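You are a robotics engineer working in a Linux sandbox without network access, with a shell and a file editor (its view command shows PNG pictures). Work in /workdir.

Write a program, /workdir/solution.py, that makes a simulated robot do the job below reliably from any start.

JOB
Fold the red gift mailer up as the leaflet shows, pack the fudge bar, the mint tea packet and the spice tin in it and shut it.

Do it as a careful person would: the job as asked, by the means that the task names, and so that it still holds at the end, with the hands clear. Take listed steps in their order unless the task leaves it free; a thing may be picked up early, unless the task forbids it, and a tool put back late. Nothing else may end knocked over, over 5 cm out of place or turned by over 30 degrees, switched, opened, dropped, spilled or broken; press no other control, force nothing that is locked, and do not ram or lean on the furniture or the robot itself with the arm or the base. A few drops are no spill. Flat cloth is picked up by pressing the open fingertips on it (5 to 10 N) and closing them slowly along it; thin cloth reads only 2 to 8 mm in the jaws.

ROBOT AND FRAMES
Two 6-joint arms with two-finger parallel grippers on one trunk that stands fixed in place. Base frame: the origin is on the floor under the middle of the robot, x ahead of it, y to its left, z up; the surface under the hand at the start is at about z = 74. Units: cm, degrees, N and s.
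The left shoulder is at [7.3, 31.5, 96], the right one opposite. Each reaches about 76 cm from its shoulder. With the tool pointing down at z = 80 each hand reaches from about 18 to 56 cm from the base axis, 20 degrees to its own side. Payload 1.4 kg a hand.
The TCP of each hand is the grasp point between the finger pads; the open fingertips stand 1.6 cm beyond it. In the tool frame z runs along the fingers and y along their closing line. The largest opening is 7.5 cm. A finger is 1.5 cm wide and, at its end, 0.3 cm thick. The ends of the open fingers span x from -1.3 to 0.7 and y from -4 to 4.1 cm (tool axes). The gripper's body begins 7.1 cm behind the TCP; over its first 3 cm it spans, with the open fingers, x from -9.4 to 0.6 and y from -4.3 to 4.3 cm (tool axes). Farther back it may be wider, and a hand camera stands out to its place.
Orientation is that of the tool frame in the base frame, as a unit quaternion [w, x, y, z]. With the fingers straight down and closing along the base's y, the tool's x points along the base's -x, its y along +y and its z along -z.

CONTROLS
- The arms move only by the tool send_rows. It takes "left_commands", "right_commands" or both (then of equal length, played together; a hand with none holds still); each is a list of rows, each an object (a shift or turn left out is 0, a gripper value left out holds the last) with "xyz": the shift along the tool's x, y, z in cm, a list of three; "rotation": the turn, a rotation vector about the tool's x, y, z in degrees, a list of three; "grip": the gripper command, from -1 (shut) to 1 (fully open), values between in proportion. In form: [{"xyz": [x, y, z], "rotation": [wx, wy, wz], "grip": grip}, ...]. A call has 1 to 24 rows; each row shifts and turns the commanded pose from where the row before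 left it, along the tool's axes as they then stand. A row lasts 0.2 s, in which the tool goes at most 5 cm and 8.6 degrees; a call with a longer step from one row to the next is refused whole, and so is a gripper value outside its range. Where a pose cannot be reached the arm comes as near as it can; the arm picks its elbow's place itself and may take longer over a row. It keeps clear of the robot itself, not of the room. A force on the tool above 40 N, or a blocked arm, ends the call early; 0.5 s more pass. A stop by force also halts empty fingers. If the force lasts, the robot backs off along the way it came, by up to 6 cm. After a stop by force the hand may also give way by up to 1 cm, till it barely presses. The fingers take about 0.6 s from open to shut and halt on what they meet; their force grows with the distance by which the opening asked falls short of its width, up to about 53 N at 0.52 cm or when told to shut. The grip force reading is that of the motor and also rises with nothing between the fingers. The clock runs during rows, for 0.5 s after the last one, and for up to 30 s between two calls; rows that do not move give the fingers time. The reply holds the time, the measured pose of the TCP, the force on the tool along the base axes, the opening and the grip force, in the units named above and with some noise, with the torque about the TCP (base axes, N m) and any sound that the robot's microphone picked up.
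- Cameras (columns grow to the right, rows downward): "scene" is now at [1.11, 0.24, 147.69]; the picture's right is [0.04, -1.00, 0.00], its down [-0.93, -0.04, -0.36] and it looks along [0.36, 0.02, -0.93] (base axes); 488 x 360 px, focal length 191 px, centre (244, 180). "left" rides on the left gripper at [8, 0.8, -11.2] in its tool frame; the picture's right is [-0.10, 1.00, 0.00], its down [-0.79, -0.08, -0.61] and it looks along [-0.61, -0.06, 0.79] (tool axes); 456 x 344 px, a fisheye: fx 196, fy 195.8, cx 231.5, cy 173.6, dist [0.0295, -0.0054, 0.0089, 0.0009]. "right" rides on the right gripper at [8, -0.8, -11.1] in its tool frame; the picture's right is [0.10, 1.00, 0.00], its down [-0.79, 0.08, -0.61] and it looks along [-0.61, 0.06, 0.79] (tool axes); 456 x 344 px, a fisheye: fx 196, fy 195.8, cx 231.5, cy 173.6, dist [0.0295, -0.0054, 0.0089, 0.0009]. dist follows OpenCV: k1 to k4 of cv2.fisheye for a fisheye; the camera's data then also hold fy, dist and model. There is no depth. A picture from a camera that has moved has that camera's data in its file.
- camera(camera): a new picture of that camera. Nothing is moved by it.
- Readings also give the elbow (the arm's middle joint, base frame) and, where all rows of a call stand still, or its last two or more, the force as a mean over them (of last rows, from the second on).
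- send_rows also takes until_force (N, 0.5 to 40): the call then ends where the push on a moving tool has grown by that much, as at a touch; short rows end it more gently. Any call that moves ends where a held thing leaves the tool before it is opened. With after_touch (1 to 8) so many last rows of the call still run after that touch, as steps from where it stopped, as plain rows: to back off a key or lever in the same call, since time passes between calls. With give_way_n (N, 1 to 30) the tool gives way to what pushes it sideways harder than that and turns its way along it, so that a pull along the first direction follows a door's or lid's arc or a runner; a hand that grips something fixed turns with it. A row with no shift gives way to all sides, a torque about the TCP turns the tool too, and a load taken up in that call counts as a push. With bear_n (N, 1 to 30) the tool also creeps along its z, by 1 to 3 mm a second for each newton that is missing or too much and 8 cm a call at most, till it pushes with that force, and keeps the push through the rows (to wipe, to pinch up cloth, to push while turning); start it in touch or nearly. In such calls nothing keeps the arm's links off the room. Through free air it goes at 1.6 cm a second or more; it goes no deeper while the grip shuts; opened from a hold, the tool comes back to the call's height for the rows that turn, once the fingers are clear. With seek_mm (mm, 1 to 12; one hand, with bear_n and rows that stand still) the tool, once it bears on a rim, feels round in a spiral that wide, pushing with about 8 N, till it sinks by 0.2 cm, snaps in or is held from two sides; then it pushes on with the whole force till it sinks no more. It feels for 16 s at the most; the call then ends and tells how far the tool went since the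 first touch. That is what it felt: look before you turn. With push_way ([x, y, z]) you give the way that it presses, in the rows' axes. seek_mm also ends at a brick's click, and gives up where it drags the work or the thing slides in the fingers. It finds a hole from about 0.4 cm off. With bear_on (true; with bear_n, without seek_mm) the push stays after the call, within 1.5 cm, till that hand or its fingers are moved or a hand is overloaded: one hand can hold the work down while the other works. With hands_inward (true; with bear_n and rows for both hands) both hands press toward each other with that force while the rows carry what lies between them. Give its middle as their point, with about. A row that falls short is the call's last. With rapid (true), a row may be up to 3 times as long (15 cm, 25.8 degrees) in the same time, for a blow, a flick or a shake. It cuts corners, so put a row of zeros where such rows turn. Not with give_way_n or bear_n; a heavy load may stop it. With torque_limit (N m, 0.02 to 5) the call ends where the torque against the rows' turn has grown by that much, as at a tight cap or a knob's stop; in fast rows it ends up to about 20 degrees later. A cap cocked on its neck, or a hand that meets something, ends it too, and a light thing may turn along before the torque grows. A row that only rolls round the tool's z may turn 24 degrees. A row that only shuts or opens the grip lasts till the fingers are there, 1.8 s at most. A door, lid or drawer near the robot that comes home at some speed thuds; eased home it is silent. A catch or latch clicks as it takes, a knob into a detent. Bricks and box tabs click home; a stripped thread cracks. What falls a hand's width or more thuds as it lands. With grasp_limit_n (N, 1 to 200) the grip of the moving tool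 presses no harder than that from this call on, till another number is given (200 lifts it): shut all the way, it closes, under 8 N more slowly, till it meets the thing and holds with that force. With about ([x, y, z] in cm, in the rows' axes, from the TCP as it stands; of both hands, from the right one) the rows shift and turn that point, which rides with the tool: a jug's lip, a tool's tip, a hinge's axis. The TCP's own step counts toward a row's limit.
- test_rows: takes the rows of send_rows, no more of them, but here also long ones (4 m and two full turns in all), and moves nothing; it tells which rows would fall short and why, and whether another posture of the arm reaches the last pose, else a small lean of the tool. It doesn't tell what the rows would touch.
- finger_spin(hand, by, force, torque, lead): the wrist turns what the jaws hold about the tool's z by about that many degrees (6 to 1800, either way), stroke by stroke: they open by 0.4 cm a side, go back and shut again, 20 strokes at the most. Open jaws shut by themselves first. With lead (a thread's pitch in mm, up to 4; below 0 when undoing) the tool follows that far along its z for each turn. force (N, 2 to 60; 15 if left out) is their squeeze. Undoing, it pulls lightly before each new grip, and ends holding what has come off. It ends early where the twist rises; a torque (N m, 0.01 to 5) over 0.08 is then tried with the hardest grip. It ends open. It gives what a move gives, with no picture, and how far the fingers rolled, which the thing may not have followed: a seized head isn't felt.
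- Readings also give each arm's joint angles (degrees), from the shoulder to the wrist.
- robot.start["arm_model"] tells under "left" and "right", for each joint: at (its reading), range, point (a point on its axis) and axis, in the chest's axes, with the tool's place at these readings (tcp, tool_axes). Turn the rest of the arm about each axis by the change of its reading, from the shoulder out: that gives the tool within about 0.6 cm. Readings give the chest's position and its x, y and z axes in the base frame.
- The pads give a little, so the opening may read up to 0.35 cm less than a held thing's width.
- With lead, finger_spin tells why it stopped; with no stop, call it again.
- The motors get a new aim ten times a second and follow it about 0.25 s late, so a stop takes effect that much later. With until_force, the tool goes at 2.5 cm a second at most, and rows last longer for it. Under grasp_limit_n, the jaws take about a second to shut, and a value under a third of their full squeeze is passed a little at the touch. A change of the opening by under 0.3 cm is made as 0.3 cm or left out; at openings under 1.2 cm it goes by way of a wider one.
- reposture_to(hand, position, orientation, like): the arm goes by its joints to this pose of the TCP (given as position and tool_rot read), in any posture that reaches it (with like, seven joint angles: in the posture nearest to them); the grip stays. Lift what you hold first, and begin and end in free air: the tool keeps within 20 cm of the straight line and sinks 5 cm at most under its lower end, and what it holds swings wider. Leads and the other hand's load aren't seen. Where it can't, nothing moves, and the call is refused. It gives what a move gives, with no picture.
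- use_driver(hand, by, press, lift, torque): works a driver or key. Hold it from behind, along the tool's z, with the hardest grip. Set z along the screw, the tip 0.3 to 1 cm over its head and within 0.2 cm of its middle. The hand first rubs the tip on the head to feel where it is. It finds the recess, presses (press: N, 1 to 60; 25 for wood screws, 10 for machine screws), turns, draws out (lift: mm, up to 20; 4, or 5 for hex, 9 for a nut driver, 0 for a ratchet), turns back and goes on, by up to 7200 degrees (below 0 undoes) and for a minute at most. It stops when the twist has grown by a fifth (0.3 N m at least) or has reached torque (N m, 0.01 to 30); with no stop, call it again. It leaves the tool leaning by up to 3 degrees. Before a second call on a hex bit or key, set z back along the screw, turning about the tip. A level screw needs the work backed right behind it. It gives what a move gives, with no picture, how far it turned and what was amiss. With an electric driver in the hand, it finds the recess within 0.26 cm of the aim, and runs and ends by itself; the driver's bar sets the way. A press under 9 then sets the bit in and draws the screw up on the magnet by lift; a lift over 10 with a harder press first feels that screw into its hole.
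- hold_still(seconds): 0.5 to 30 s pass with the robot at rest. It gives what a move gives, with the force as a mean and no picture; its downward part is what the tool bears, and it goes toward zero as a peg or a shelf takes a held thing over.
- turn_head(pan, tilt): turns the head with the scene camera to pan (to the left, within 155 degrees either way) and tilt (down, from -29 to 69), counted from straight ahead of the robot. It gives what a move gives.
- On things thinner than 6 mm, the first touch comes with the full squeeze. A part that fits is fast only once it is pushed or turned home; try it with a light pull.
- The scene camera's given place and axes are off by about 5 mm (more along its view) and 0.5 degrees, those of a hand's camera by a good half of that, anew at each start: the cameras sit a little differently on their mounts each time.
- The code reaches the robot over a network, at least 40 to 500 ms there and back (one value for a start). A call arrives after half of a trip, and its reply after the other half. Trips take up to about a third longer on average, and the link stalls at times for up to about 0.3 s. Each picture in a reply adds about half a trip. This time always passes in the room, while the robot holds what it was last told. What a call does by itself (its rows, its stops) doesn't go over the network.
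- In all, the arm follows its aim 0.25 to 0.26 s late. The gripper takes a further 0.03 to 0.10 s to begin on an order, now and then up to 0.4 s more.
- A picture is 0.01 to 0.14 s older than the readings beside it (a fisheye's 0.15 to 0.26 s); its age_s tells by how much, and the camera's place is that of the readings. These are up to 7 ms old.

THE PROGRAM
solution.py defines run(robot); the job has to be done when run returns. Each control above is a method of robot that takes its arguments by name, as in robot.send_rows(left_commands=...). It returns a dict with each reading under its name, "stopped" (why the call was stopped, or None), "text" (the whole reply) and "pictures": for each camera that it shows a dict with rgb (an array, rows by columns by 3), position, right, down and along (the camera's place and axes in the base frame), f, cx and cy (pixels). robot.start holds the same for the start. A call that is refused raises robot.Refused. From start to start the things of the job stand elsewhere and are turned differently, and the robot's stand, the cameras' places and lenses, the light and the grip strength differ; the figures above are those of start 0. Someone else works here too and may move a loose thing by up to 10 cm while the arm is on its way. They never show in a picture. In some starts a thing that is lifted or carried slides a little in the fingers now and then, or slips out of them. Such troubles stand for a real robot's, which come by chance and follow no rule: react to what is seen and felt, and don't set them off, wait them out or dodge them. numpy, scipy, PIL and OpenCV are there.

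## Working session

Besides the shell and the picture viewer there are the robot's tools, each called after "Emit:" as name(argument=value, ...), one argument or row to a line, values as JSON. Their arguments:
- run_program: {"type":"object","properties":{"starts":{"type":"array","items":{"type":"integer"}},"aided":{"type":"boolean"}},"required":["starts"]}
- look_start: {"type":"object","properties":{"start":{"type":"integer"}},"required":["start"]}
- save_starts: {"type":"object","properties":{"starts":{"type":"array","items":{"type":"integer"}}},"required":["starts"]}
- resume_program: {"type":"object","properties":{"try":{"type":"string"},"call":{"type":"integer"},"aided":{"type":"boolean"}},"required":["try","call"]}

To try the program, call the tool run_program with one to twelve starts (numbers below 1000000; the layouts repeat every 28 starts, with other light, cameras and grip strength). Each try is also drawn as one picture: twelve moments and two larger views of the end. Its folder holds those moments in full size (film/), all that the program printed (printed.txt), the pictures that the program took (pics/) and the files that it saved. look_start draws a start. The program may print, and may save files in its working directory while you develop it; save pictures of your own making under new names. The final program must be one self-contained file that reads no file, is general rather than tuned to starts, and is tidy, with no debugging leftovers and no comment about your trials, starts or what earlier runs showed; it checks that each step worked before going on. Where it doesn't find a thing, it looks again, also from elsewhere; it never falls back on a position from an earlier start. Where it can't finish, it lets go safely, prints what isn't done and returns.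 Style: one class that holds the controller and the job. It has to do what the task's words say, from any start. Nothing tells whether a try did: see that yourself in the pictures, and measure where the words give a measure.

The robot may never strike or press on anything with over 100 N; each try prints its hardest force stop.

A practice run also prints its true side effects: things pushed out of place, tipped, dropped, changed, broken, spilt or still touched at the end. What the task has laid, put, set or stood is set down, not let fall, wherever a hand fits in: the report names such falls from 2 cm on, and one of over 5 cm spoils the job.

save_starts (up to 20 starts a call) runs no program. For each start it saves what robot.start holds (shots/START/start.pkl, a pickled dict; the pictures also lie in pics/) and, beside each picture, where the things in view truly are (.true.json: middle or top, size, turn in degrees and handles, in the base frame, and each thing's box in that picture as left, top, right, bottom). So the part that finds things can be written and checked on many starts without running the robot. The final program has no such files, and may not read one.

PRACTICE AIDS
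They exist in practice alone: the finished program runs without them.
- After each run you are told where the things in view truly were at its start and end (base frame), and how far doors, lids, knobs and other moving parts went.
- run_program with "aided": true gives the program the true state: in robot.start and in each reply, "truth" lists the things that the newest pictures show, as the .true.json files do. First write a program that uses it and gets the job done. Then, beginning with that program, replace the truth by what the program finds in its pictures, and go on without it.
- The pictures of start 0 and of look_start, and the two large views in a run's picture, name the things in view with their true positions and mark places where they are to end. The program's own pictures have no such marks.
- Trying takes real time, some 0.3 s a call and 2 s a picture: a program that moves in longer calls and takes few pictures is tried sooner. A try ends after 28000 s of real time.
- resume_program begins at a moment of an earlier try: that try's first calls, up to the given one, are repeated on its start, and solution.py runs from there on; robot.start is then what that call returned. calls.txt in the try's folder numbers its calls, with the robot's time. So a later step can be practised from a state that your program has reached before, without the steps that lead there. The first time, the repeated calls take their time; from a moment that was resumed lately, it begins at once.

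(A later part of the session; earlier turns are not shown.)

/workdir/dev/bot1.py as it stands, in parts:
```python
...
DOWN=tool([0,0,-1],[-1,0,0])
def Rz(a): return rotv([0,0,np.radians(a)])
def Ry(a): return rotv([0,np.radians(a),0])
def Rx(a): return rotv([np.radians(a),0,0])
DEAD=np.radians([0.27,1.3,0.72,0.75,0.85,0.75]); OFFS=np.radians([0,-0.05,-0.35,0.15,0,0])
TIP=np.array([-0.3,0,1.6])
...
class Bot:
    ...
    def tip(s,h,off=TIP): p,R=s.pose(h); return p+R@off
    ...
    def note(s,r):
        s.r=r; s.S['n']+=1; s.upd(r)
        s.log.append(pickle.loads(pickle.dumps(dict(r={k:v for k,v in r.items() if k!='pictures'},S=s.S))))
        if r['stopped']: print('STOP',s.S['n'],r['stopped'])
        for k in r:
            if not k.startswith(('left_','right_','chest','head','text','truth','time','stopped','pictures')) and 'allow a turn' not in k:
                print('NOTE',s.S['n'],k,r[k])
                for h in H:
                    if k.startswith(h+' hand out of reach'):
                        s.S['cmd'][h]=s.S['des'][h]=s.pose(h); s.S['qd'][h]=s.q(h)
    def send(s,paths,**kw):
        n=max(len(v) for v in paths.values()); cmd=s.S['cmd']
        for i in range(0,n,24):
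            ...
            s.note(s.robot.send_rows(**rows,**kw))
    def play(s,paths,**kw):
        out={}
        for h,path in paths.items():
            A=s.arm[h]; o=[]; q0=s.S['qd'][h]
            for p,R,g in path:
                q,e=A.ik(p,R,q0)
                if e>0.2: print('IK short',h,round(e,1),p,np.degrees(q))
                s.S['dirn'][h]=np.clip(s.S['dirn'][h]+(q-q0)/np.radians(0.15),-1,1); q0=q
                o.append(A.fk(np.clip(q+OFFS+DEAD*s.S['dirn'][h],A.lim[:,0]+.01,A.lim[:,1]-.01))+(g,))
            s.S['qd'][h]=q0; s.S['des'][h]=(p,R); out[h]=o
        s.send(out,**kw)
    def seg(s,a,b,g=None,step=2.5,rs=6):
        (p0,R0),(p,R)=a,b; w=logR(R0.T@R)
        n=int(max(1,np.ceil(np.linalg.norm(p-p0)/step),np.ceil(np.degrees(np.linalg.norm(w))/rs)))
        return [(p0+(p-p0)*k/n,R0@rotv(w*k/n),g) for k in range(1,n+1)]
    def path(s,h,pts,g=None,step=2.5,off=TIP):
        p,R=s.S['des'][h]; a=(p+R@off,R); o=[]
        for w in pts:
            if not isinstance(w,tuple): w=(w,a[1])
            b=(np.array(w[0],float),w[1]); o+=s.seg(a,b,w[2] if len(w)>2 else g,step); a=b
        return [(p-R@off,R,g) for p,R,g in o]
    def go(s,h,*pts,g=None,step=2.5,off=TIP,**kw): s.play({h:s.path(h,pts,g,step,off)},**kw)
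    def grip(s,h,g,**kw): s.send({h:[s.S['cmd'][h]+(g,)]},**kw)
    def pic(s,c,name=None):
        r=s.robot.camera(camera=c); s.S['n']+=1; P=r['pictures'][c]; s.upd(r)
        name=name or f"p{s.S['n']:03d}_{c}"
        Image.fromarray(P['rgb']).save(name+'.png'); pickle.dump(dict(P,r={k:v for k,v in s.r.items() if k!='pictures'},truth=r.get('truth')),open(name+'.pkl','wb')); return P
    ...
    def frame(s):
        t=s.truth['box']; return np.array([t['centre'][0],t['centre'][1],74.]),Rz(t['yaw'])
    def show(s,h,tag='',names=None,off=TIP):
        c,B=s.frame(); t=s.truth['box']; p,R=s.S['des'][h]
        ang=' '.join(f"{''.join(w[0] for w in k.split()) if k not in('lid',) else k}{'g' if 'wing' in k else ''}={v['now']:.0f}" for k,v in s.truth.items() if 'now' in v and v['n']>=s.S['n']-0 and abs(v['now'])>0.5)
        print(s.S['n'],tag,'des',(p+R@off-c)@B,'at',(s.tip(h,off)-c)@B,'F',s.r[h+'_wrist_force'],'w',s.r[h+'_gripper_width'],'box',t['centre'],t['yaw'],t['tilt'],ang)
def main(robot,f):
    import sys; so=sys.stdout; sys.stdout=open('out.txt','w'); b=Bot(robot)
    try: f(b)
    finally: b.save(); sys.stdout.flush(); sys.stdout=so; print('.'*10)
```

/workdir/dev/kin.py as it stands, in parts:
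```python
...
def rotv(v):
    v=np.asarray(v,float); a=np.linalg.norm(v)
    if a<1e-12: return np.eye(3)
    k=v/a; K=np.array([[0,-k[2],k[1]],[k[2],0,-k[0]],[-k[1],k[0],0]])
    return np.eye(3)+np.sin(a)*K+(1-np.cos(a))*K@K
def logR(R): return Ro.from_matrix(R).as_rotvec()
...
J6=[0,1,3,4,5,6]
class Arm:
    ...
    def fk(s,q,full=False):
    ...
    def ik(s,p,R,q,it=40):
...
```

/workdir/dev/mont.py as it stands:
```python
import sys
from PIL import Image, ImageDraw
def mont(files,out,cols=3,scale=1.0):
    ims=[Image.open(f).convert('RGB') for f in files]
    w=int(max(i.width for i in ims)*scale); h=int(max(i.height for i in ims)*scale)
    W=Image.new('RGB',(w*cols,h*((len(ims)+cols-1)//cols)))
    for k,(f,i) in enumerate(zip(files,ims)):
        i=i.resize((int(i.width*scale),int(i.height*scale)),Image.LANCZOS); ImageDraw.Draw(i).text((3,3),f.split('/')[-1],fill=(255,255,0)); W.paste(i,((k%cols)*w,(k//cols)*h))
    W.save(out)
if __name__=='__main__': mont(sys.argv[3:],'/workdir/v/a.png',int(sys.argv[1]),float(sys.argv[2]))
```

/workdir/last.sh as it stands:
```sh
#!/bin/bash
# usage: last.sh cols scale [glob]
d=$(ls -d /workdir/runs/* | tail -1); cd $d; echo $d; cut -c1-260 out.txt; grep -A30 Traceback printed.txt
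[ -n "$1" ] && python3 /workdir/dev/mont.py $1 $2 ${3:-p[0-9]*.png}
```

```bash
cd /workdir; ./last.sh 2 1.0
```

```text
/workdir/runs/010_start12
3  des [-2.  -0.   0.3] at [-2.09  0.06  1.25] F [-0.3, 1.2, 7.5] w 7.48 box [42.2, 1.8, 74.1] -96.0 0 
4  des [-2.02 -3.18  0.5 ] at [-1.84 -1.6   1.31] F [6.4, -1.7, -1.3] w 7.5 box [41.4, 1.5, 74.1] -95.0 0 
5  des [-1.99 -5.84  0.5 ] at [-1.66 -4.31  1.33] F [5.8, -2.0, -0.2] w 7.5 box [40.1, 1.4, 74.2] -94.0 0 
6  des [-2.04 -8.61  0.5 ] at [-1.5  -7.18  1.32] F [5.4, -1.4, -0.5] w 7.5 box [38.9, 1.3, 74.2] -93.0 0 
7  des [ -1.89 -11.51   0.5 ] at [-1.06 -9.97  1.37] F [4.8, -1.9, -0.8] w 7.5 box [37.8, 1.3, 74.2] -93.0 0 
8  des [ -2.15 -13.63   0.5 ] at [ -1.2  -12.01   1.38] F [4.8, -2.7, -1.2] w 7.5 box [36.0, 1.4, 74.2] -91.0 0 
NOTE 9 left hand out of reach, approached as far as the arm can row 1 (row 1: the arm would meet the robot's body; short by 0.7 cm and 0.0 degrees)
9  des [ -1.2  -12.03   1.38] at [ -1.2  -12.03   1.38] F [4.6, -2.2, -0.9] w 7.5 box [36.0, 1.4, 74.2] -91.0 0 
NOTE 10 left hand out of reach, approached as far as the arm can row 1 (row 1: the arm would meet the robot's body; short by 0.6 cm and 1.0 degrees)
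10  des [ -1.23 -12.07   1.38] at [ -1.23 -12.07   1.38] F [4.0, -2.0, -0.9] w 7.5 box [36.0, 1.4, 74.2] -91.0 0 
NOTE 11 left hand out of reach, approached as far as the arm can row 1 (row 1: the arm would meet the robot's body; short by 0.7 cm and 2.0 degrees)
11  des [ -1.23 -12.07   1.38] at [ -1.23 -12.07   1.38] F [4.2, -2.0, -1.7] w 7.5 box [36.0, 1.4, 74.2] -91.0 0 
15  des [-7. -0. -1.] at [-7.52 -1.1   0.92] F [-3.5, 8.3, 27.5] w 0.0 box [36.0, 1.4, 74.2] -91.0 0 
18  des [  5.68 -12.6   -2.  ] at [  6.65 -13.87  -1.55] F [-5.1, 0.6, 8.7] w 7.48 box [36.2, 1.3, 74.1] -90.0 0 
20 -10 des [  5.59 -12.26  -1.09] at [  6.16 -12.36  -1.01] F [-0.6, -1.9, -4.7] w 7.5 box [36.3, 1.2, 74.2] -90.0 0 fw=1
21 0 des [  5.59 -12.35   0.  ] at [  6.04 -12.43  -0.11] F [1.0, -1.4, -3.6] w 7.5 box [36.3, 1.2, 74.5] -90.0 2 fw=3 lfe=2 low=2 lbe=2 llwg=2
22 10 des [  5.38 -12.45   1.09] at [  5.88 -12.6    0.96] F [-1.0, -0.2, -5.3] w 7.5 box [36.4, 1.2, 74.8] -89.0 4 fw=4 lfe=3 low=4 lbe=4 llwg=3
23 20 des [  5.39 -12.17   2.15] at [  5.86 -12.65   1.91] F [-2.5, -0.6, -4.2] w 7.5 box [36.4, 1.2, 75.0] -89.0 5 fw=5 lfe=4 low=5 lbe=5 llwg=4
24 30 des [  5.09 -11.99   3.15] at [  5.63 -12.8    2.76] F [-2.8, -1.1, -5.0] w 7.5 box [36.6, 1.1, 75.3] -88.0 7 fw=5 bw=1 lfe=6 low=7 lbe=6 llwg=4
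25 20 des [  4.97 -12.45   2.15] at [  5.11 -12.84   1.93] F [0.4, -0.3, 3.1] w 7.5 box [36.6, 1.0, 74.2] -88.0 0 lfe=1 lbe=1 llwg=1
26 10 des [  4.95 -12.74   1.09] at [  4.9  -12.94   1.02] F [1.1, 0.2, 3.1] w 7.5 box [36.6, 1.0, 74.2] -88.0 0 lfe=1 lbe=1 llwg=1
27 0 des [  4.95 -12.83   0.  ] at [  4.84 -12.89   0.76] F [-1.1, 0.0, 10.9] w 7.5 box [36.6, 1.0, 74.2] -88.0 0 lfe=1 lbe=1 llwg=1
28 30 des [  4.99 -11.99   3.15] at [  4.78 -11.97   3.28] F [-0.5, 0.4, -4.0] w 7.5 box [36.6, 1.0, 74.2] -88.0 0 lfe=1 lbe=1 llwg=1
29 45 des [  5.04 -10.99   4.45] at [  4.84 -10.97   4.6 ] F [-1.6, 0.1, -4.3] w 7.5 box [36.6, 1.0, 74.2] -88.0 0 lfe=1 lbe=1 llwg=1
30 60 des [ 5.11 -9.69  5.46] at [ 4.94 -9.68  5.67] F [-1.6, 0.2, -3.7] w 7.5 box [36.6, 1.0, 74.2] -88.0 0 lfe=1 lbe=1 llwg=1
31 45 des [  5.04 -10.99   4.45] at [  5.29 -11.1    4.25] F [0.6, -0.2, 2.7] w 7.5 box [36.6, 1.0, 74.2] -88.0 0 lfe=1 lbe=1 llwg=1
32 30 des [  4.99 -11.99   3.15] at [  5.16 -11.89   3.06] F [0.1, -0.5, 3.5] w 7.5 box [36.6, 1.0, 74.2] -88.0 0 lfe=1 lbe=1 llwg=1
33 15 des [  4.96 -12.62   1.63] at [  5.16 -12.63   1.61] F [0.3, -0.5, 2.5] w 7.5 box [36.6, 1.0, 74.2] -88.0 0 lfe=1 lbe=1 llwg=1
34 60 des [ 5.11 -9.69  5.46] at [ 4.97 -9.6   5.58] F [-0.2, 1.2, -4.2] w 7.5 box [36.6, 1.0, 74.2] -88.0 0 lfe=1 lbe=1 llwg=1
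35 75 des [ 5.19 -8.17  6.09] at [ 5.09 -8.15  6.01] F [-2.5, -3.9, 1.0] w 7.5 box [36.6, 1.0, 74.2] -88.0 0 lfe=1 lbe=1 llwg=1
36 90 des [ 5.28 -6.54  6.3 ] at [ 5.36 -6.73  6.17] F [-4.4, -5.0, 0.2] w 7.5 box [36.6, 1.0, 74.2] -88.0 0 lfe=1 lbe=1 llwg=1
38 75 des [ 5.19 -8.17  6.09] at [ 5.16 -8.17  6.19] F [2.6, 4.7, -0.5] w 7.5 box [36.6, 1.0, 74.2] -88.0 0 lfe=1 lbe=1 llwg=1
39 60 des [ 5.11 -9.69  5.46] at [ 5.11 -9.67  5.53] F [3.8, 5.6, -1.6] w 7.5 box [36.6, 1.0, 74.2] -88.0 0 lfe=1 lbe=1 llwg=1
40 45 des [  5.04 -10.99   4.45] at [  5.09 -10.93   4.33] F [0.2, -1.0, 2.4] w 7.5 box [36.6, 1.0, 74.2] -88.0 0 lfe=1 lbe=1 llwg=1
41 30 des [  4.99 -11.99   3.15] at [  5.18 -12.1    3.03] F [0.6, -0.2, 3.2] w 7.5 box [36.6, 1.0, 74.2] -88.0 0 lfe=1 lbe=1 llwg=1
```

```bash
cd /workdir; python3 - <<'E'
s=open('dev/bot1.py').read()
s=s.replace("""        print(s.S['n'],tag,'des',(p+R@off-c)@B,'at',(s.tip(h,off)-c)@B,'F',s.r[h+'_wrist_force'],'w',s.r[h+'_gripper_width'],'box',t['centre'],t['yaw'],t['tilt'],ang)""",
"""        f=lambda v:','.join('%.1f'%x for x in v)
        print(s.S['n'],tag,'d',f((p+R@off-c)@B),'at',f((s.tip(h,off)-c)@B),'F',f(np.array(s.r[h+'_wrist_force'])@B),'box',f(t['centre']),int(t['yaw']),t['tilt'],ang)""")
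open('dev/bot1.py','w').write(s)
E
cat > solution.py <<'E'
import sys; sys.path.insert(0,'/workdir/dev')
from bot1 import *
def job(b):
    c,B=b.frame(); W=lambda *p:c+B@np.array(p,float)
    b.go('left',(W(-3,0,3),Rz(-80)@Ry(-35)@DOWN),g=-1);b.go('left',W(-3,0,-0.5)); b.show('left')
    c,B=b.frame()
    R=B@Rx(10)@Rz(180)@DOWN
    F=np.array([-0.3,3.8,1.6])
    b.go('right',(W(7,-14.5,6),R),off=F); b.pic('right')
    b.go('right',W(7,-14.5,-2),(W(7,-12.5,-2),B@Rx(25)@Rz(180)@DOWN),off=F); b.show('right',off=F)
    def arc(a): a=np.radians(a); return W(7,-5.65-6.0*np.cos(a),6.0*np.sin(a))
    for a in (-10,0,10,20,30,20,10,30,45,60,45,30,15,60,75,90,75,60,45,30):
        b.go('right',arc(a),off=F,step=1); b.show('right',str(a),off=F)
        if a in(90,): b.pic('right')
def run(robot): main(robot,job)
E
```

```text
(no output)
```

Emit:
resume_program(
  try="010_start12",
  call=12,
  aided=true,
)

```text
start 12: the program ran to its end; ended at 57 s after 26 calls; force stops 0; side effects: treats is still touched; picture: runs/011_start12/film.png
truly, at the start (base frame, cm): red gift mailer middle [42.2, 1.8, 74.1], turned -96.0 degrees; fudge bar middle [56.1, 19.9, 74.9], turned 15.0 degrees; red gift mailer inside top [42.6, 1.8, 74.3], turned -96.0 degrees; mint tea packet middle [46.1, 33.8, 74.9], turned 78.0 degrees; spice tin middle [44.4, -36.0, 74.9], turned -123.0 degrees; red gift mailer right front ear middle [31.9, -8.7, 74.1], turned to -0.0 degrees (shut 90.0, open 0.0); red gift mailer right wall top middle [40.5, -15.1, 74.1], turned to 0.0 degrees (shut 90.0, open 0.0); red gift mailer right outer wall middle [40.9, -11.1, 74.1], turned to -0.0 degrees (shut 90.0, open 0.0); red gift mailer right inner wall middle [40.1, -19.0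, 74.1], turned to 0.0 degrees (shut 90.0, open 0.0); red gift mailer front wall middle [33.0, 2.8, 74.1], turned to -0.0 degrees (shut 90.0, open 0.0); red gift mailer right back ear middle [50.1, -10.6, 74.1], turned to 0.0 degrees (shut 90.0, open 0.0); red gift mailer back wall middle [51.5, 0.8, 74.1], turned to -0.0 degrees (shut 90.0, open 0.0); red gift mailer left front ear middle [34.3, 14.2, 74.1], turned to -0.0 degrees (shut 90.0, open 0.0); red gift mailer right lid wing middle [59.4, -11.0, 74.1], turned to 0.0 degrees (shut 90.0, open 0.0); red gift mailer left outer wall middle [43.6, 14.7, 74.1], turned to -0.0 degrees (shut 90.0, open 0.0); red gift mailer lid middle [60.6, -0.1, 74.1], turned to -0.0 degrees (shut 90.0, open 0.0)
truly, at the end (base frame, cm): red gift mailer middle [36.6, 1.0, 74.1], turned -89.0 degrees; fudge bar middle [56.1, 19.9, 74.9], turned 15.0 degrees; red gift mailer inside top [37.0, 1.0, 74.3], turned -89.0 degrees; mint tea packet middle [46.1, 33.8, 74.9], turned 78.0 degrees; spice tin middle [44.4, -36.0, 74.9], turned -123.0 degrees; red gift mailer right front ear middle [27.7, -10.7, 74.2], turned to 0.0 degrees (shut 90.0, open 0.0); red gift mailer left outer wall middle [36.4, 14.0, 74.1], turned to 0.0 degrees (shut 90.0, open 0.0); red gift mailer front wall middle [27.4, 0.8, 74.2], turned to 0.6 degrees (shut 90.0, open 0.0); red gift mailer left front ear middle [27.2, 12.3, 74.2], turned to 0.0 degrees (shut 90.0, open 0.0); red gift mailer left wall top middle [36.3, 18.0, 74.2], turned to 0.0 degrees (shut 90.0, open 0.0); red gift mailer right outer wall middle [36.9, -12.0, 74.1], turned to -0.0 degrees (shut 90.0, open 0.0); red gift mailer left back ear middle [45.5, 12.7, 74.2], turned to 0.0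 degrees (shut 90.0, open 0.0); red gift mailer back wall middle [45.9, 1.2, 74.2], turned to 0.0 degrees (shut 90.0, open 0.0); red gift mailer right wall top middle [37.0, -16.0, 74.1], turned to 0.0 degrees (shut 90.0, open 0.0); red gift mailer left inner wall middle [36.2, 21.9, 74.2], turned to -0.0 degrees (shut 90.0, open 0.0); red gift mailer right inner wall middle [37.1, -19.9, 74.2], turned to 0.0 degrees (shut 90.0, open 0.0)
truly, parts that move: red gift mailer right front ear turns from 90 (shut) to 0 (open) degrees: -0 at the start, -0 to -0 on the way, 0 at the end; red gift mailer right wall top turns from 90 (shut) to 0 (open) degrees: 0 at the start, 0 to 0 on the way, 0 at the end; red gift mailer right outer wall turns from 90 (shut) to 0 (open) degrees: -0 at the start, -0 to -0 on the way, -0 at the end; red gift mailer right inner wall turns from 90 (shut) to 0 (open) degrees: 0 at the start, 0 to 0 on the way, 0 at the end; red gift mailer front wall turns from 90 (shut) to 0 (open) degrees: -0 at the start, -0 to 5 on the way, 0.6 at the end; red gift mailer right back ear turns from 90 (shut) to 0 (open) degrees: 0 at the start, 0 to 0 on the way, 0 at the end; red gift mailer back wall turns from 90 (shut) to 0 (open) degrees: -0 at the start, -0 to -0 on the way, 0 at the end; red gift mailer left front ear turns from 90 (shut) to 0 (open) degrees: -0 at the start, -0 to -0 on the way, 0 at the end
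..........
```

```bash
cd /workdir; ./last.sh 2 1.0
```

```text
/workdir/runs/011_start12
resumed from /workdir/runs/010_start12/log.pkl 12
14  d -3.0,0.0,-0.5 at -3.5,-1.0,1.1 F -6.3,-2.9,23.3 box 36.0,1.4,74.1 -91 0 
17  d 7.0,-12.5,-2.0 at 6.5,-12.6,-1.4 F -2.5,1.0,0.7 box 36.0,1.4,74.1 -91 0 
18 -10 d 6.6,-12.0,-1.0 at 6.5,-12.3,-1.1 F -0.0,-1.2,-4.6 box 36.3,1.2,74.1 -90 0 fw=2
19 0 d 6.5,-12.2,0.0 at 6.5,-12.5,-0.2 F 0.2,0.1,-5.0 box 36.4,1.1,74.1 -90 0 fw=4
20 10 d 6.2,-12.3,1.0 at 6.3,-12.8,0.8 F 1.1,-0.3,-5.1 box 36.5,1.0,74.1 -89 0 fw=5
21 20 d 6.2,-12.1,2.1 at 5.7,-12.3,2.2 F -1.0,-0.7,-3.4 box 36.6,1.0,74.1 -89 0 fw=1
22 30 d 6.2,-11.7,3.0 at 6.0,-11.8,3.0 F 0.8,-1.5,-3.3 box 36.6,1.0,74.1 -89 0 fw=1
23 20 d 6.2,-12.1,2.1 at 6.2,-12.4,1.8 F -0.3,1.4,2.6 box 36.6,1.0,74.1 -89 0 fw=1
24 10 d 6.2,-12.4,1.0 at 6.2,-12.6,1.0 F 0.7,1.0,3.1 box 36.6,1.0,74.1 -89 0 fw=1
25 30 d 6.2,-11.7,3.0 at 5.9,-11.7,3.1 F 0.5,0.6,-4.2 box 36.6,1.0,74.1 -89 0 fw=1
26 45 d 6.2,-10.7,4.2 at 6.0,-10.7,4.4 F -0.7,-1.9,-4.5 box 36.6,1.0,74.1 -89 0 fw=1
27 60 d 6.3,-9.5,5.2 at 6.1,-9.5,5.3 F -0.8,-0.7,-3.4 box 36.6,1.0,74.1 -89 0 fw=1
28 45 d 6.2,-10.7,4.2 at 6.3,-10.8,4.1 F -0.5,1.5,1.7 box 36.6,1.0,74.1 -89 0 fw=1
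29 30 d 6.2,-11.7,3.0 at 6.4,-11.7,2.8 F -1.0,0.7,2.5 box 36.6,1.0,74.1 -89 0 fw=1
30 15 d 6.2,-12.3,1.6 at 6.3,-12.3,1.4 F 0.5,0.9,2.1 box 36.6,1.0,74.1 -89 0 fw=1
31 60 d 6.3,-9.5,5.2 at 6.0,-9.5,5.3 F -0.6,-1.5,-3.4 box 36.6,1.0,74.1 -89 0 fw=1
32 75 d 6.3,-8.0,5.8 at 6.3,-8.1,5.7 F 4.7,-2.8,1.7 box 36.6,1.0,74.1 -89 0 fw=1
33 90 d 6.4,-6.5,6.0 at 6.4,-6.5,5.9 F 4.3,-3.6,1.1 box 36.6,1.0,74.1 -89 0 fw=1
35 75 d 6.3,-8.0,5.8 at 6.2,-8.0,5.9 F -3.7,4.0,-1.2 box 36.6,1.0,74.1 -89 0 fw=1
36 60 d 6.3,-9.5,5.2 at 6.3,-9.4,5.2 F -5.2,3.9,-2.4 box 36.6,1.0,74.1 -89 0 fw=1
37 45 d 6.2,-10.7,4.2 at 6.3,-10.7,4.1 F 0.4,0.7,3.1 box 36.6,1.0,74.1 -89 0 fw=1
38 30 d 6.2,-11.7,3.0 at 6.4,-11.6,2.8 F 0.2,0.2,2.5 box 36.6,1.0,74.1 -89 0 fw=1
```

```bash
cd /workdir; cat > solution.py <<'E'
import sys; sys.path.insert(0,'/workdir/dev')
from bot1 import *
def job(b):
    c,B=b.frame(); W=lambda *p:c+B@np.array(p,float)
    b.go('left',(W(-3,1,3),Rz(-80)@Ry(-35)@DOWN),g=-1);b.go('left',W(-3,1,-0.5)); b.show('left')
    c,B=b.frame()
    R=B@Ry(25)@Rx(28)@Rz(180)@DOWN
    F=np.array([-0.3,3.8,1.6])
    b.go('right',(W(5,-14.2,6),R),off=F)
    b.go('right',W(5,-14.2,-1),W(5,-11.6,-2.8),off=F,step=1); b.show('right',off=F); b.pic('right')
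    b.go('right',W(5,-11.3,-1),off=F,step=1); b.show('right',off=F)
    def arc(a): a=np.radians(a); return W(5,-5.65-5.0*np.cos(a),5.0*np.sin(a))
    for a in (0,10,20,30,20,10,30,45,60,45,30,15,60,75,90,75,60,45,30):
        b.go('right',arc(a),off=F,step=1); b.show('right',str(a),off=F)
        if a in(90,): b.pic('right')
        if a>20 and b.truth['front wall']['now']<3: break
def run(robot): main(robot,job)
E
```

```text
(no output)
```

Emit:
resume_program(
  try="010_start12",
  call=12,
  aided=true,
)

```text
start 12: the program ran to its end; ended at 37 s after 10 calls; force stops 1, the hardest at 50 N; side effects: none; picture: runs/012_start12/film.png
truly, at the start (base frame, cm): red gift mailer middle [42.2, 1.8, 74.1], turned -96.0 degrees; fudge bar middle [56.1, 19.9, 74.9], turned 15.0 degrees; red gift mailer inside top [42.6, 1.8, 74.3], turned -96.0 degrees; mint tea packet middle [46.1, 33.8, 74.9], turned 78.0 degrees; spice tin middle [44.4, -36.0, 74.9], turned -123.0 degrees; red gift mailer right front ear middle [31.9, -8.7, 74.1], turned to -0.0 degrees (shut 90.0, open 0.0); red gift mailer right wall top middle [40.5, -15.1, 74.1], turned to 0.0 degrees (shut 90.0, open 0.0); red gift mailer right outer wall middle [40.9, -11.1, 74.1], turned to -0.0 degrees (shut 90.0, open 0.0); red gift mailer right inner wall middle [40.1, -19.0, 74.1], turned to 0.0 degrees (shut 90.0, open 0.0); red gift mailer front wall middle [33.0, 2.8, 74.1], turned to -0.0 degrees (shut 90.0, open 0.0); red gift mailer right back ear middle [50.1, -10.6, 74.1], turned to 0.0 degrees (shut 90.0, open 0.0); red gift mailer back wall middle [51.5, 0.8, 74.1], turned to -0.0 degrees (shut 90.0, open 0.0); red gift mailer left front ear middle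 [34.3, 14.2, 74.1], turned to -0.0 degrees (shut 90.0, open 0.0); red gift mailer right lid wing middle [59.4, -11.0, 74.1], turned to 0.0 degrees (shut 90.0, open 0.0); red gift mailer left outer wall middle [43.6, 14.7, 74.1], turned to -0.0 degrees (shut 90.0, open 0.0); red gift mailer lid middle [60.6, -0.1, 74.1], turned to -0.0 degrees (shut 90.0, open 0.0)
truly, at the end (base frame, cm): red gift mailer middle [36.0, 1.4, 74.2], turned -91.0 degrees; fudge bar middle [56.1, 19.9, 74.9], turned 15.0 degrees; red gift mailer inside top [36.4, 1.4, 74.3], turned -91.0 degrees; mint tea packet middle [46.1, 33.8, 74.9], turned 78.0 degrees; spice tin middle [44.4, -36.0, 74.9], turned -123.0 degrees; red gift mailer right front ear middle [26.5, -9.9, 74.2], turned to 1.4 degrees (shut 90.0, open 0.0); red gift mailer left outer wall middle [36.3, 14.4, 74.2], turned to -0.0 degrees (shut 90.0, open 0.0); red gift mailer left front ear middle [27.1, 13.1, 74.2], turned to 1.2 degrees (shut 90.0, open 0.0); red gift mailer front wall middle [26.7, 1.6, 74.2], turned to -0.8 degrees (shut 90.0, open 0.0); red gift mailer left back ear middle [45.4, 12.7, 74.2], turned to 0.0 degrees (shut 90.0, open 0.0); red gift mailer left wall top middle [36.4, 18.4, 74.2], turned to 0.0 degrees (shut 90.0, open 0.0); red gift mailer back wall middle [45.3, 1.2, 74.2], turned to 0.0 degrees (shut 90.0, open 0.0); red gift mailer right outer wall middle [35.7, -11.6, 74.2], turned to 0.5 degrees (shut 90.0, open 0.0); red gift mailer right wall top middle [35.6, -15.6, 74.2], turned to 0.0 degrees (shut 90.0, open 0.0); red gift mailer left inner wall middle [36.5, 22.3, 74.2], turned to 0.0 degrees (shut 90.0, open 0.0); red gift mailer right inner wall middle [35.5, -19.5, 74.3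], turned to -0.0 degrees (shut 90.0, open 0.0)
truly, parts that move: red gift mailer right front ear turns from 90 (shut) to 0 (open) degrees: -0 at the start, -0 to 1.9 on the way, 1.4 at the end; red gift mailer right wall top turns from 90 (shut) to 0 (open) degrees: 0 at the start, 0 to 0 on the way, 0 at the end; red gift mailer right outer wall turns from 90 (shut) to 0 (open) degrees: -0 at the start, -0 to 0.5 on the way, 0.5 at the end; red gift mailer right inner wall turns from 90 (shut) to 0 (open) degrees: 0 at the start, 0 to 0 on the way, -0 at the end; red gift mailer front wall turns from 90 (shut) to 0 (open) degrees: -0 at the start, -9.8 to -0 on the way, -0.8 at the end; red gift mailer right back ear turns from 90 (shut) to 0 (open) degrees: 0 at the start, 0 to 0.2 on the way, 0.2 at the end; red gift mailer back wall turns from 90 (shut) to 0 (open) degrees: -0 at the start, -0 to 2.4 on the way, 0 at the end; red gift mailer left front ear turns from 90 (shut) to 0 (open) degrees: -0 at the start, -0 to 1.2 on the way, 1.2 at the end
..........
```

```bash
cd /workdir; ./last.sh 2 1.0
```

```text
/workdir/runs/012_start12
resumed from /workdir/runs/010_start12/log.pkl 12
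14  d -3.0,1.0,-0.5 at -3.5,-0.0,1.1 F -5.8,-2.6,21.9 box 36.0,1.4,74.1 -91 0 
NOTE 15 right hand out of reach, approached as far as the arm can row 15 (row 15: the arm would meet the robot's body; short by 1.0 cm and 5.0 degrees)
NOTE 16 right hand out of reach, approached as far as the arm can row 1 (row 1: the arm would meet the robot's body; short by 1.5 cm and 1.0 degrees)
16  d 5.3,-13.5,6.5 at 5.3,-13.5,6.5 F 0.1,0.2,3.7 box 36.0,1.4,74.1 -91 0 
STOP 18 stopped in row 8 (right hand): the force on the tool passed its limit at 50 N (the readings are from after the stop); the commanded pose is now the measured one
NOTE 18 stops so far 1, the hardest at 50 N
18  d 5.0,-11.2,-1.0 at 6.1,-12.6,1.0 F 0.7,-1.0,6.8 box 35.9,1.4,74.5 -91 3 fw=-10 lfe=1 rfe=2 bw=2
NOTE 19 stops so far 1, the hardest at 50 N
19 0 d 5.0,-10.7,0.0 at 5.9,-12.1,2.3 F -0.1,-0.6,-4.3 box 36.0,1.4,74.2 -91 0 fw=-1 lfe=1 rfe=1
NOTE 20 stops so far 1, the hardest at 50 N
20 10 d 5.0,-10.6,0.9 at 5.9,-12.1,3.1 F 1.2,0.7,-3.7 box 36.0,1.4,74.2 -91 0 fw=-1 lfe=1 rfe=1
NOTE 21 stops so far 1, the hardest at 50 N
21 20 d 5.0,-10.3,1.7 at 5.8,-11.8,4.1 F -0.1,-1.0,-4.4 box 36.0,1.4,74.2 -91 0 fw=-1 lfe=1 rfe=1
NOTE 22 stops so far 1, the hardest at 50 N
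22 30 d 5.0,-10.0,2.5 at 5.9,-11.3,4.8 F 0.8,-1.6,-4.3 box 36.0,1.4,74.2 -91 0 fw=-1 lfe=1 rfe=1
```

```bash
cd /workdir; cat > dev/t3.py <<'E'
import pickle,sys; sys.path.insert(0,'/workdir/dev')
from kin import *
np.set_printoptions(precision=2,suppress=True,linewidth=200)
d=pickle.load(open('shots/0/start.pkl','rb'))
D=[];T=[];FF=[];JJ=[]
for f in ('006_start12','007_start12','009_start12'):
  L=pickle.load(open(f'runs/{f}/log.pkl','rb'))
  for h in ('left','right'):
    A=Arm(d['arm_model'][h],np.array([0,0,96.]))
    for l in L:
        r=l['r']; q=np.radians(np.array(r[h+'_joint angles'])[J6]); qc,e=A.ik(*l['S']['cmd'][h],q)
        p,R,J,_=A.fk(q,True); J=J.copy(); J[:3]/=100
        w=np.r_[r[h+'_wrist_force'],r[h+'_moment']]
        D.append(qc-q); T.append(-J.T@w); FF.append(w); JJ.append(J)
D=np.array(D);T=np.array(T)
for j in range(6):
    k=np.polyfit(D[:,j],T[:,j],1); print(j,k,(T[:,j]-np.polyval(k,D[:,j])).std().round(2),T[:,j].std().round(2))
for i in np.argsort(-np.linalg.norm(np.array(FF)[:,:3],axis=1))[::22][:10]: print(np.degrees(D[i]),T[i],FF[i])
for K in ([80,80,80,10,10,10],[80,80,80,40,10,10],[80,80,80,20,10,10]):
    E=[]
    for dd,w,J in zip(D,FF,JJ):
        tau=np.array(K)*dd
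        E.append(np.r_[-np.linalg.solve(J.T,tau)[:3]-w[:3], -np.linalg.lstsq(J[:3].T,tau,rcond=None)[0]-w[:3]])
    print(K,np.std(E,0))
E
python3 dev/t3.py
```

```text
0 [68.53  0.11] 0.37 1.07
1 [70.81  0.22] 0.79 3.6
2 [78.87  0.25] 0.48 1.32
3 [12.11  0.09] 0.55 0.78
4 [12.09 -0.02] 0.26 0.45
5 [15.25 -0.05] 0.1 0.21
[ 0.06  6.46  1.42 -7.31  0.25  0.11] [ 0.29  8.72  2.12 -1.62 -0.07  0.01] [-7.9   5.7  27.4   0.15  0.29 -0.06]
[ 1.25  5.78  1.19 -5.17  3.2  -0.8 ] [ 1.05  7.59  1.81 -1.02  0.87 -0.4 ] [-7.    6.5  23.2   0.11  0.31 -0.06]
[ 1.35  5.68  1.19 -5.07  3.3  -0.8 ] [ 1.64  7.42  2.05 -0.82  0.57 -0.39] [-5.4   7.   22.3   0.18  0.35  0.  ]
[ 1.35  5.58  1.29 -4.37  3.6  -0.9 ] [ 1.3   7.06  1.99 -0.71  0.68 -0.37] [-5.3   6.1  21.    0.13  0.33 -0.01]
[ 0.38  3.6   1.05 -0.36  1.7  -0.29] [ 0.74  5.    1.72  0.01  0.41 -0.1 ] [-3.4   3.7  15.2   0.09 -0.26  0.18]
[ 0.16  2.47  0.9  -2.69  0.55  0.41] [ 0.27  3.    0.83 -0.53 -0.06  0.06] [-2.1   2.2   9.4   0.07  0.18 -0.07]
[ 0.28 -1.18  0.71  0.61  0.8   0.89] [ 0.1   0.55  1.99  1.47 -0.06  0.15] [ 4.2   4.5  -0.5   0.08  0.03  0.02]
[-0.19 -1.34 -0.99  0.61  0.43 -0.46] [ 0.04 -1.38 -0.82  0.03  0.26 -0.11] [-0.2  -0.2  -3.7   0.09  0.   -0.04]
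[ 0.24  0.84  0.19 -0.29 -0.84  0.36] [ 0.09  0.75  0.2  -0.23  0.15 -0.01] [-0.5  -0.7   2.8  -0.08  0.03  0.1 ]
[-0.01  0.02 -0.02  0.03  0.08  0.  ] [-0.24 -0.04 -0.46 -0.37  0.13  0.01] [-1.8  -0.3  -0.2   0.04 -0.01  0.  ]
[80, 80, 80, 10, 10, 10] [2.13 2.4  1.48 1.2  1.38 1.72]
[80, 80, 80, 40, 10, 10] [3.64 3.34 5.1  3.13 2.43 3.14]
[80, 80, 80, 20, 10, 10] [2.06 2.49 2.5  1.75 1.61 2.1 ]
```

```bash
cd /workdir; python3 - <<'E'
s=open('dev/bot1.py').read()
s=s.replace("TIP=np","KP=np.array([80,80,80,10.5,10.5,10.5])*100\nTIP=np")
s=s.replace("""                print('NOTE',s.S['n'],k,r[k])
""","""                if 'stops so far' not in k: print('NOTE',s.S['n'],k,r[k])
""")
s=s.replace("""s.S['qd'][h]=s.q(h)
""","""s.S['qd'][h]=s.q(h)
                        raise Exception('short')
""")
s=s.replace("""        if r['stopped']: print('STOP',s.S['n'],r['stopped'])
""","""        if r['stopped']: print('STOP',s.S['n'],r['stopped']); raise Exception('stop')
""")
a=s.index("    def play("); b=s.index("    def grip(")
s=s[:a]+'''    def play(s,paths,**kw):
        out={}
        for h,path in paths.items():
            A=s.arm[h]; o=[]; q0=s.S['qd'][h]
            for p,R,g,F,off in path:
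                q,e=A.ik(p,R,q0)
                if e>0.5: print('IK short',h,round(e,1),p,np.degrees(q)); raise Exception('ik')
                s.S['dirn'][h]=np.clip(s.S['dirn'][h]+(q-q0)/np.radians(0.15),-1,1); q0=q
                J=A.fk(q,True)[2]; tau=J.T@np.r_[F,np.cross(R@off,F)]
                o.append(A.fk(np.clip(q+OFFS+DEAD*s.S['dirn'][h]+tau/KP,A.lim[:,0]+.01,A.lim[:,1]-.01))+(g,))
            s.S['qd'][h]=q0; s.S['des'][h]=(p,R); s.S.setdefault('F',{})[h]=F; out[h]=o
        s.send(out,**kw)
    def path(s,h,pts,g=None,step=2.5,off=TIP,F=(0,0,0),rs=5):
        p,R=s.S['des'][h]; p=p+R@off; F0=s.S.get('F',{}).get(h,np.zeros(3)); o=[]
        for w in pts:
            if isinstance(w,tuple): w=dict(zip('pRg',w))
            elif not isinstance(w,dict): w=dict(p=w)
            p1=np.array(w.get('p',p),float); R1=w.get('R',R); F1=np.array(w.get('F',F),float); v=logR(R.T@R1)
            n=int(max(1,w.get('n',1),np.ceil(np.linalg.norm(p1-p)/w.get('step',step)+np.linalg.norm(F1-F0)/5),np.ceil(np.degrees(np.linalg.norm(v))/rs+np.linalg.norm(F1-F0)/5)))
            for k in range(1,n+1):
                t=k/n; Rk=R@rotv(v*t); o.append((p+(p1-p)*t-Rk@off,Rk,w.get('g',g),F0+(F1-F0)*t,off))
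            p,R,F0=p1,R1,F1
        return o
    def go(s,h,*pts,g=None,step=2.5,off=TIP,F=(0,0,0),**kw): s.play({h:s.path(h,pts,g,step,off,F)},**kw)
'''+s[b:]
s=s.replace("    try: f(b)\n","    try: f(b)\n    except Exception:\n        import traceback; print(traceback.format_exc()[-600:])\n")
open('dev/bot1.py','w').write(s)
E
cat > solution.py <<'E'
import sys; sys.path.insert(0,'/workdir/dev')
from bot1 import *
def job(b):
    c,B=b.frame(); W=lambda *p:c+B@np.array(p,float)
    b.go('left',(W(-6,0,12),Rz(-60)@Ry(-20)@DOWN),W(-5,0,3),g=-1)
    b.go('left',W(-5,0,1),dict(F=(0,0,-25)),step=1); b.show('left')
    for th,N in ((8,8),(45,8),(25,12)):
        c,B=b.frame()
        R=B@Ry(th)@Rz(90)@DOWN; F=np.array([-0.3,-3.8,1.6])
        print('tilt',th,N)
        b.go('right',(W(26,0,6),R),W(25.5,0,1.5),off=F)
        b.go('right',W(25.5,0,-0.5),off=F,step=0.7); z0=b.tip('right',F)[2]-74; b.show('right',off=F)
        b.go('right',W(25.5,0,z0-0.1),W(23.3,0,z0-0.1),off=F,step=0.4); b.show('right',off=F)
        e=((b.tip('right',F)-c)@B)[0]
        b.go('right',W(e,0,z0-0.1),F=B@[-N,0,0],off=F); b.show('right',off=F)
        for a in (3,7,12,20,30,45):
            r=np.radians(a); d=np.array([np.cos(r),0,np.sin(r)])
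            b.go('right',W(*(d*12+[e-12,0,z0])),F=B@d*-N,off=F,step=0.7); b.show('right',off=F)
            if b.truth['right inner wall']['centre'][2]<74.25 and a>3: break
        b.pic('right')
        b.go('right',b.tip('right',F)+B@[3,0,0],W(27,0,9),off=F); b.show('right',off=F)
        if b.truth['right inner wall']['centre'][2]>74.6: break
def run(robot): main(robot,job)
E
```

```text
(no output)
```

Emit:
run_program(
  starts=[12],
  aided=true,
)

```text
start 12: the program ran to its end; ended at 26 s after 14 calls; force stops 0; side effects: treats is still touched; picture: runs/013_start12/film.png
truly, at the start (base frame, cm): red gift mailer middle [42.2, 1.8, 74.1], turned -96.0 degrees; fudge bar middle [56.1, 19.9, 74.9], turned 15.0 degrees; red gift mailer inside top [42.6, 1.8, 74.3], turned -96.0 degrees; mint tea packet middle [46.1, 33.8, 74.9], turned 78.0 degrees; spice tin middle [44.4, -36.0, 74.9], turned -123.0 degrees; red gift mailer right front ear middle [31.9, -8.7, 74.1], turned to -0.0 degrees (shut 90.0, open 0.0); red gift mailer right wall top middle [40.5, -15.1, 74.1], turned to 0.0 degrees (shut 90.0, open 0.0); red gift mailer right outer wall middle [40.9, -11.1, 74.1], turned to -0.0 degrees (shut 90.0, open 0.0); red gift mailer right inner wall middle [40.1, -19.0, 74.1], turned to 0.0 degrees (shut 90.0, open 0.0); red gift mailer front wall middle [33.0, 2.8, 74.1], turned to -0.0 degrees (shut 90.0, open 0.0); red gift mailer right back ear middle [50.1, -10.6, 74.1], turned to 0.0 degrees (shut 90.0, open 0.0); red gift mailer back wall middle [51.5, 0.8, 74.1], turned to -0.0 degrees (shut 90.0, open 0.0); red gift mailer left front ear middle [34.3, 14.2, 74.1], turned to -0.0 degrees (shut 90.0, open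 0.0); red gift mailer right lid wing middle [59.4, -11.0, 74.1], turned to 0.0 degrees (shut 90.0, open 0.0); red gift mailer left outer wall middle [43.6, 14.7, 74.1], turned to -0.0 degrees (shut 90.0, open 0.0); red gift mailer lid middle [60.6, -0.1, 74.1], turned to -0.0 degrees (shut 90.0, open 0.0)
truly, at the end (base frame, cm): red gift mailer middle [42.2, 1.8, 74.1], turned -96.0 degrees; fudge bar middle [56.1, 19.9, 74.9], turned 15.0 degrees; red gift mailer inside top [42.6, 1.8, 74.3], turned -96.0 degrees; mint tea packet middle [46.1, 33.8, 74.9], turned 78.0 degrees; spice tin middle [44.4, -36.0, 74.9], turned -123.0 degrees; red gift mailer left outer wall middle [43.6, 14.7, 74.1], turned to 0.0 degrees (shut 90.0, open 0.0); red gift mailer left front ear middle [34.3, 14.2, 74.1], turned to 0.0 degrees (shut 90.0, open 0.0); red gift mailer left wall top middle [44.0, 18.7, 74.2], turned to -0.0 degrees (shut 90.0, open 0.0); red gift mailer right inner wall middle [40.1, -18.8, 75.4], turned to 15.2 degrees (shut 90.0, open 0.0); red gift mailer front wall middle [33.0, 2.8, 74.1], turned to 0.0 degrees (shut 90.0, open 0.0); red gift mailer left back ear middle [52.5, 12.3, 74.1], turned to 0.0 degrees (shut 90.0, open 0.0); red gift mailer back wall middle [51.5, 0.9, 74.1], turned to 0.0 degrees (shut 90.0, open 0.0); red gift mailer right wall top middle [40.5, -15.1, 74.2], turned to 4.7 degrees (shut 90.0, open 0.0); red gift mailer left inner wall middle [44.4, 22.6, 74.2], turned to -0.0 degrees (shut 90.0, open 0.0); red gift mailer right outer wall middle [40.9, -11.1, 74.1], turned to -0.0 degrees (shut 90.0, open 0.0); red gift mailer right front ear middle [31.9, -8.7, 74.2], turned to -0.0 degrees (shut 90.0, open 0.0)
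truly, parts that move: red gift mailer right front ear turns from 90 (shut) to 0 (open) degrees: -0 at the start, -0 to -0 on the way, -0 at the end; red gift mailer right wall top turns from 90 (shut) to 0 (open) degrees: 0 at the start, 0 to 21.3 on the way, 4.7 at the end; red gift mailer right outer wall turns from 90 (shut) to 0 (open) degrees: -0 at the start, -0 to 2 on the way, -0 at the end; red gift mailer right inner wall turns from 90 (shut) to 0 (open) degrees: 0 at the start, 0 to 26.4 on the way, 15.2 at the end; red gift mailer front wall turns from 90 (shut) to 0 (open) degrees: -0 at the start, -0 to -0 on the way, 0 at the end; red gift mailer right back ear turns from 90 (shut) to 0 (open) degrees: 0 at the start, 0 to 0 on the way, -0 at the end; red gift mailer back wall turns from 90 (shut) to 0 (open) degrees: -0 at the start, -0 to -0 on the way, 0 at the end; red gift mailer left front ear turns from 90 (shut) to 0 (open) degrees: -0 at the start, -0 to -0 on the way, 0 at the end
..........
```

```bash
cd /workdir; ./last.sh 2 1.0
```

```text
/workdir/runs/013_start12
2  d -5.0,0.0,1.0 at -5.3,-1.0,0.2 F -1.2,-0.6,26.5 box 42.2,1.8,74.1 -96 0 
tilt 8 8
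4  d 25.5,-0.0,-0.5 at 25.4,-0.1,-0.1 F 0.6,-0.3,7.4 box 42.2,1.8,74.1 -96 0 
5  d 23.3,0.0,-0.2 at 24.0,-0.2,-0.0 F 4.5,-6.0,3.0 box 42.2,1.8,74.1 -96 0 
6  d 24.0,-0.0,-0.2 at 23.8,-0.0,0.0 F 3.5,6.9,-2.3 box 42.2,1.8,74.1 -96 0 
7  d 24.0,-0.0,0.5 at 23.8,-0.0,0.3 F 6.6,-0.8,-3.8 box 42.2,1.8,74.1 -96 0 row=1
8  d 23.9,0.0,1.3 at 23.8,-0.0,1.2 F 6.3,0.5,-4.0 box 42.2,1.8,74.1 -96 0 rwt=2 row=2 riw=2
9  d 23.8,-0.0,2.4 at 23.6,-0.0,2.1 F 7.5,-0.6,-3.0 box 42.2,1.8,74.1 -96 0 rwt=6 row=2 riw=6
10  d 23.3,0.0,4.0 at 22.9,-0.0,3.8 F 7.0,-1.3,-2.7 box 42.2,1.8,74.1 -96 0 rwt=15 riw=15
11  d 22.4,0.0,5.9 at 21.5,-0.0,5.5 F 4.9,0.3,-0.8 box 42.2,1.8,74.1 -96 0 rwt=21 riw=26
12  d 20.5,0.0,8.4 at 17.9,0.5,7.6 F 0.8,-0.5,-3.0 box 42.2,1.8,74.1 -96 0 rwt=5 riw=15
14  d 27.0,0.0,9.0 at 26.9,0.1,9.2 F -2.4,6.2,-1.1 box 42.2,1.8,74.1 -96 0 rwt=5 riw=15
```

```bash
cd /workdir; cat > solution.py <<'E'
import sys; sys.path.insert(0,'/workdir/dev')
from bot1 import *
def job(b):
    rng=np.random.default_rng(1)
    park={'left':[28,42,92],'right':[28,-42,92]}
    b.play({h:b.path(h,[(park[h],DOWN)]) for h in H}); b.pic('scene')
    for h,sg in (('right',1),('left',-1)):
        n=0
        while n<24:
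            p=np.array([rng.uniform(28,50),sg*rng.uniform(-22,5),rng.uniform(78,90)])
            R=Rx(sg*rng.uniform(-5,50))@Ry(rng.uniform(-30,10))@Rz(sg*rng.uniform(-20,110))@DOWN
            q,e=b.arm[h].ik(p-R@TIP,R,b.S['qd'][h])
            if e>0.05 or (np.abs(q-b.arm[h].lim.T).min()<0.08) or q[2]<0.7: continue
            if (p+R@[8,0,-12.8])[2]<79 or (p+R@[8,0,-12.8])[0]<22: continue
            path=b.path(h,[(p,R)])
            if max(b.arm[h].ik(w[0],w[1],q)[1] for w in path)>0.1: continue
            try: b.play({h:path})
            except Exception as e: continue
            b.send({h:[b.S['cmd'][h]+(None,)]})
            b.pic(h); n+=1
        b.go(h,(park[h],DOWN))
def run(robot): main(robot,job)
E
```

```text
(no output)
```

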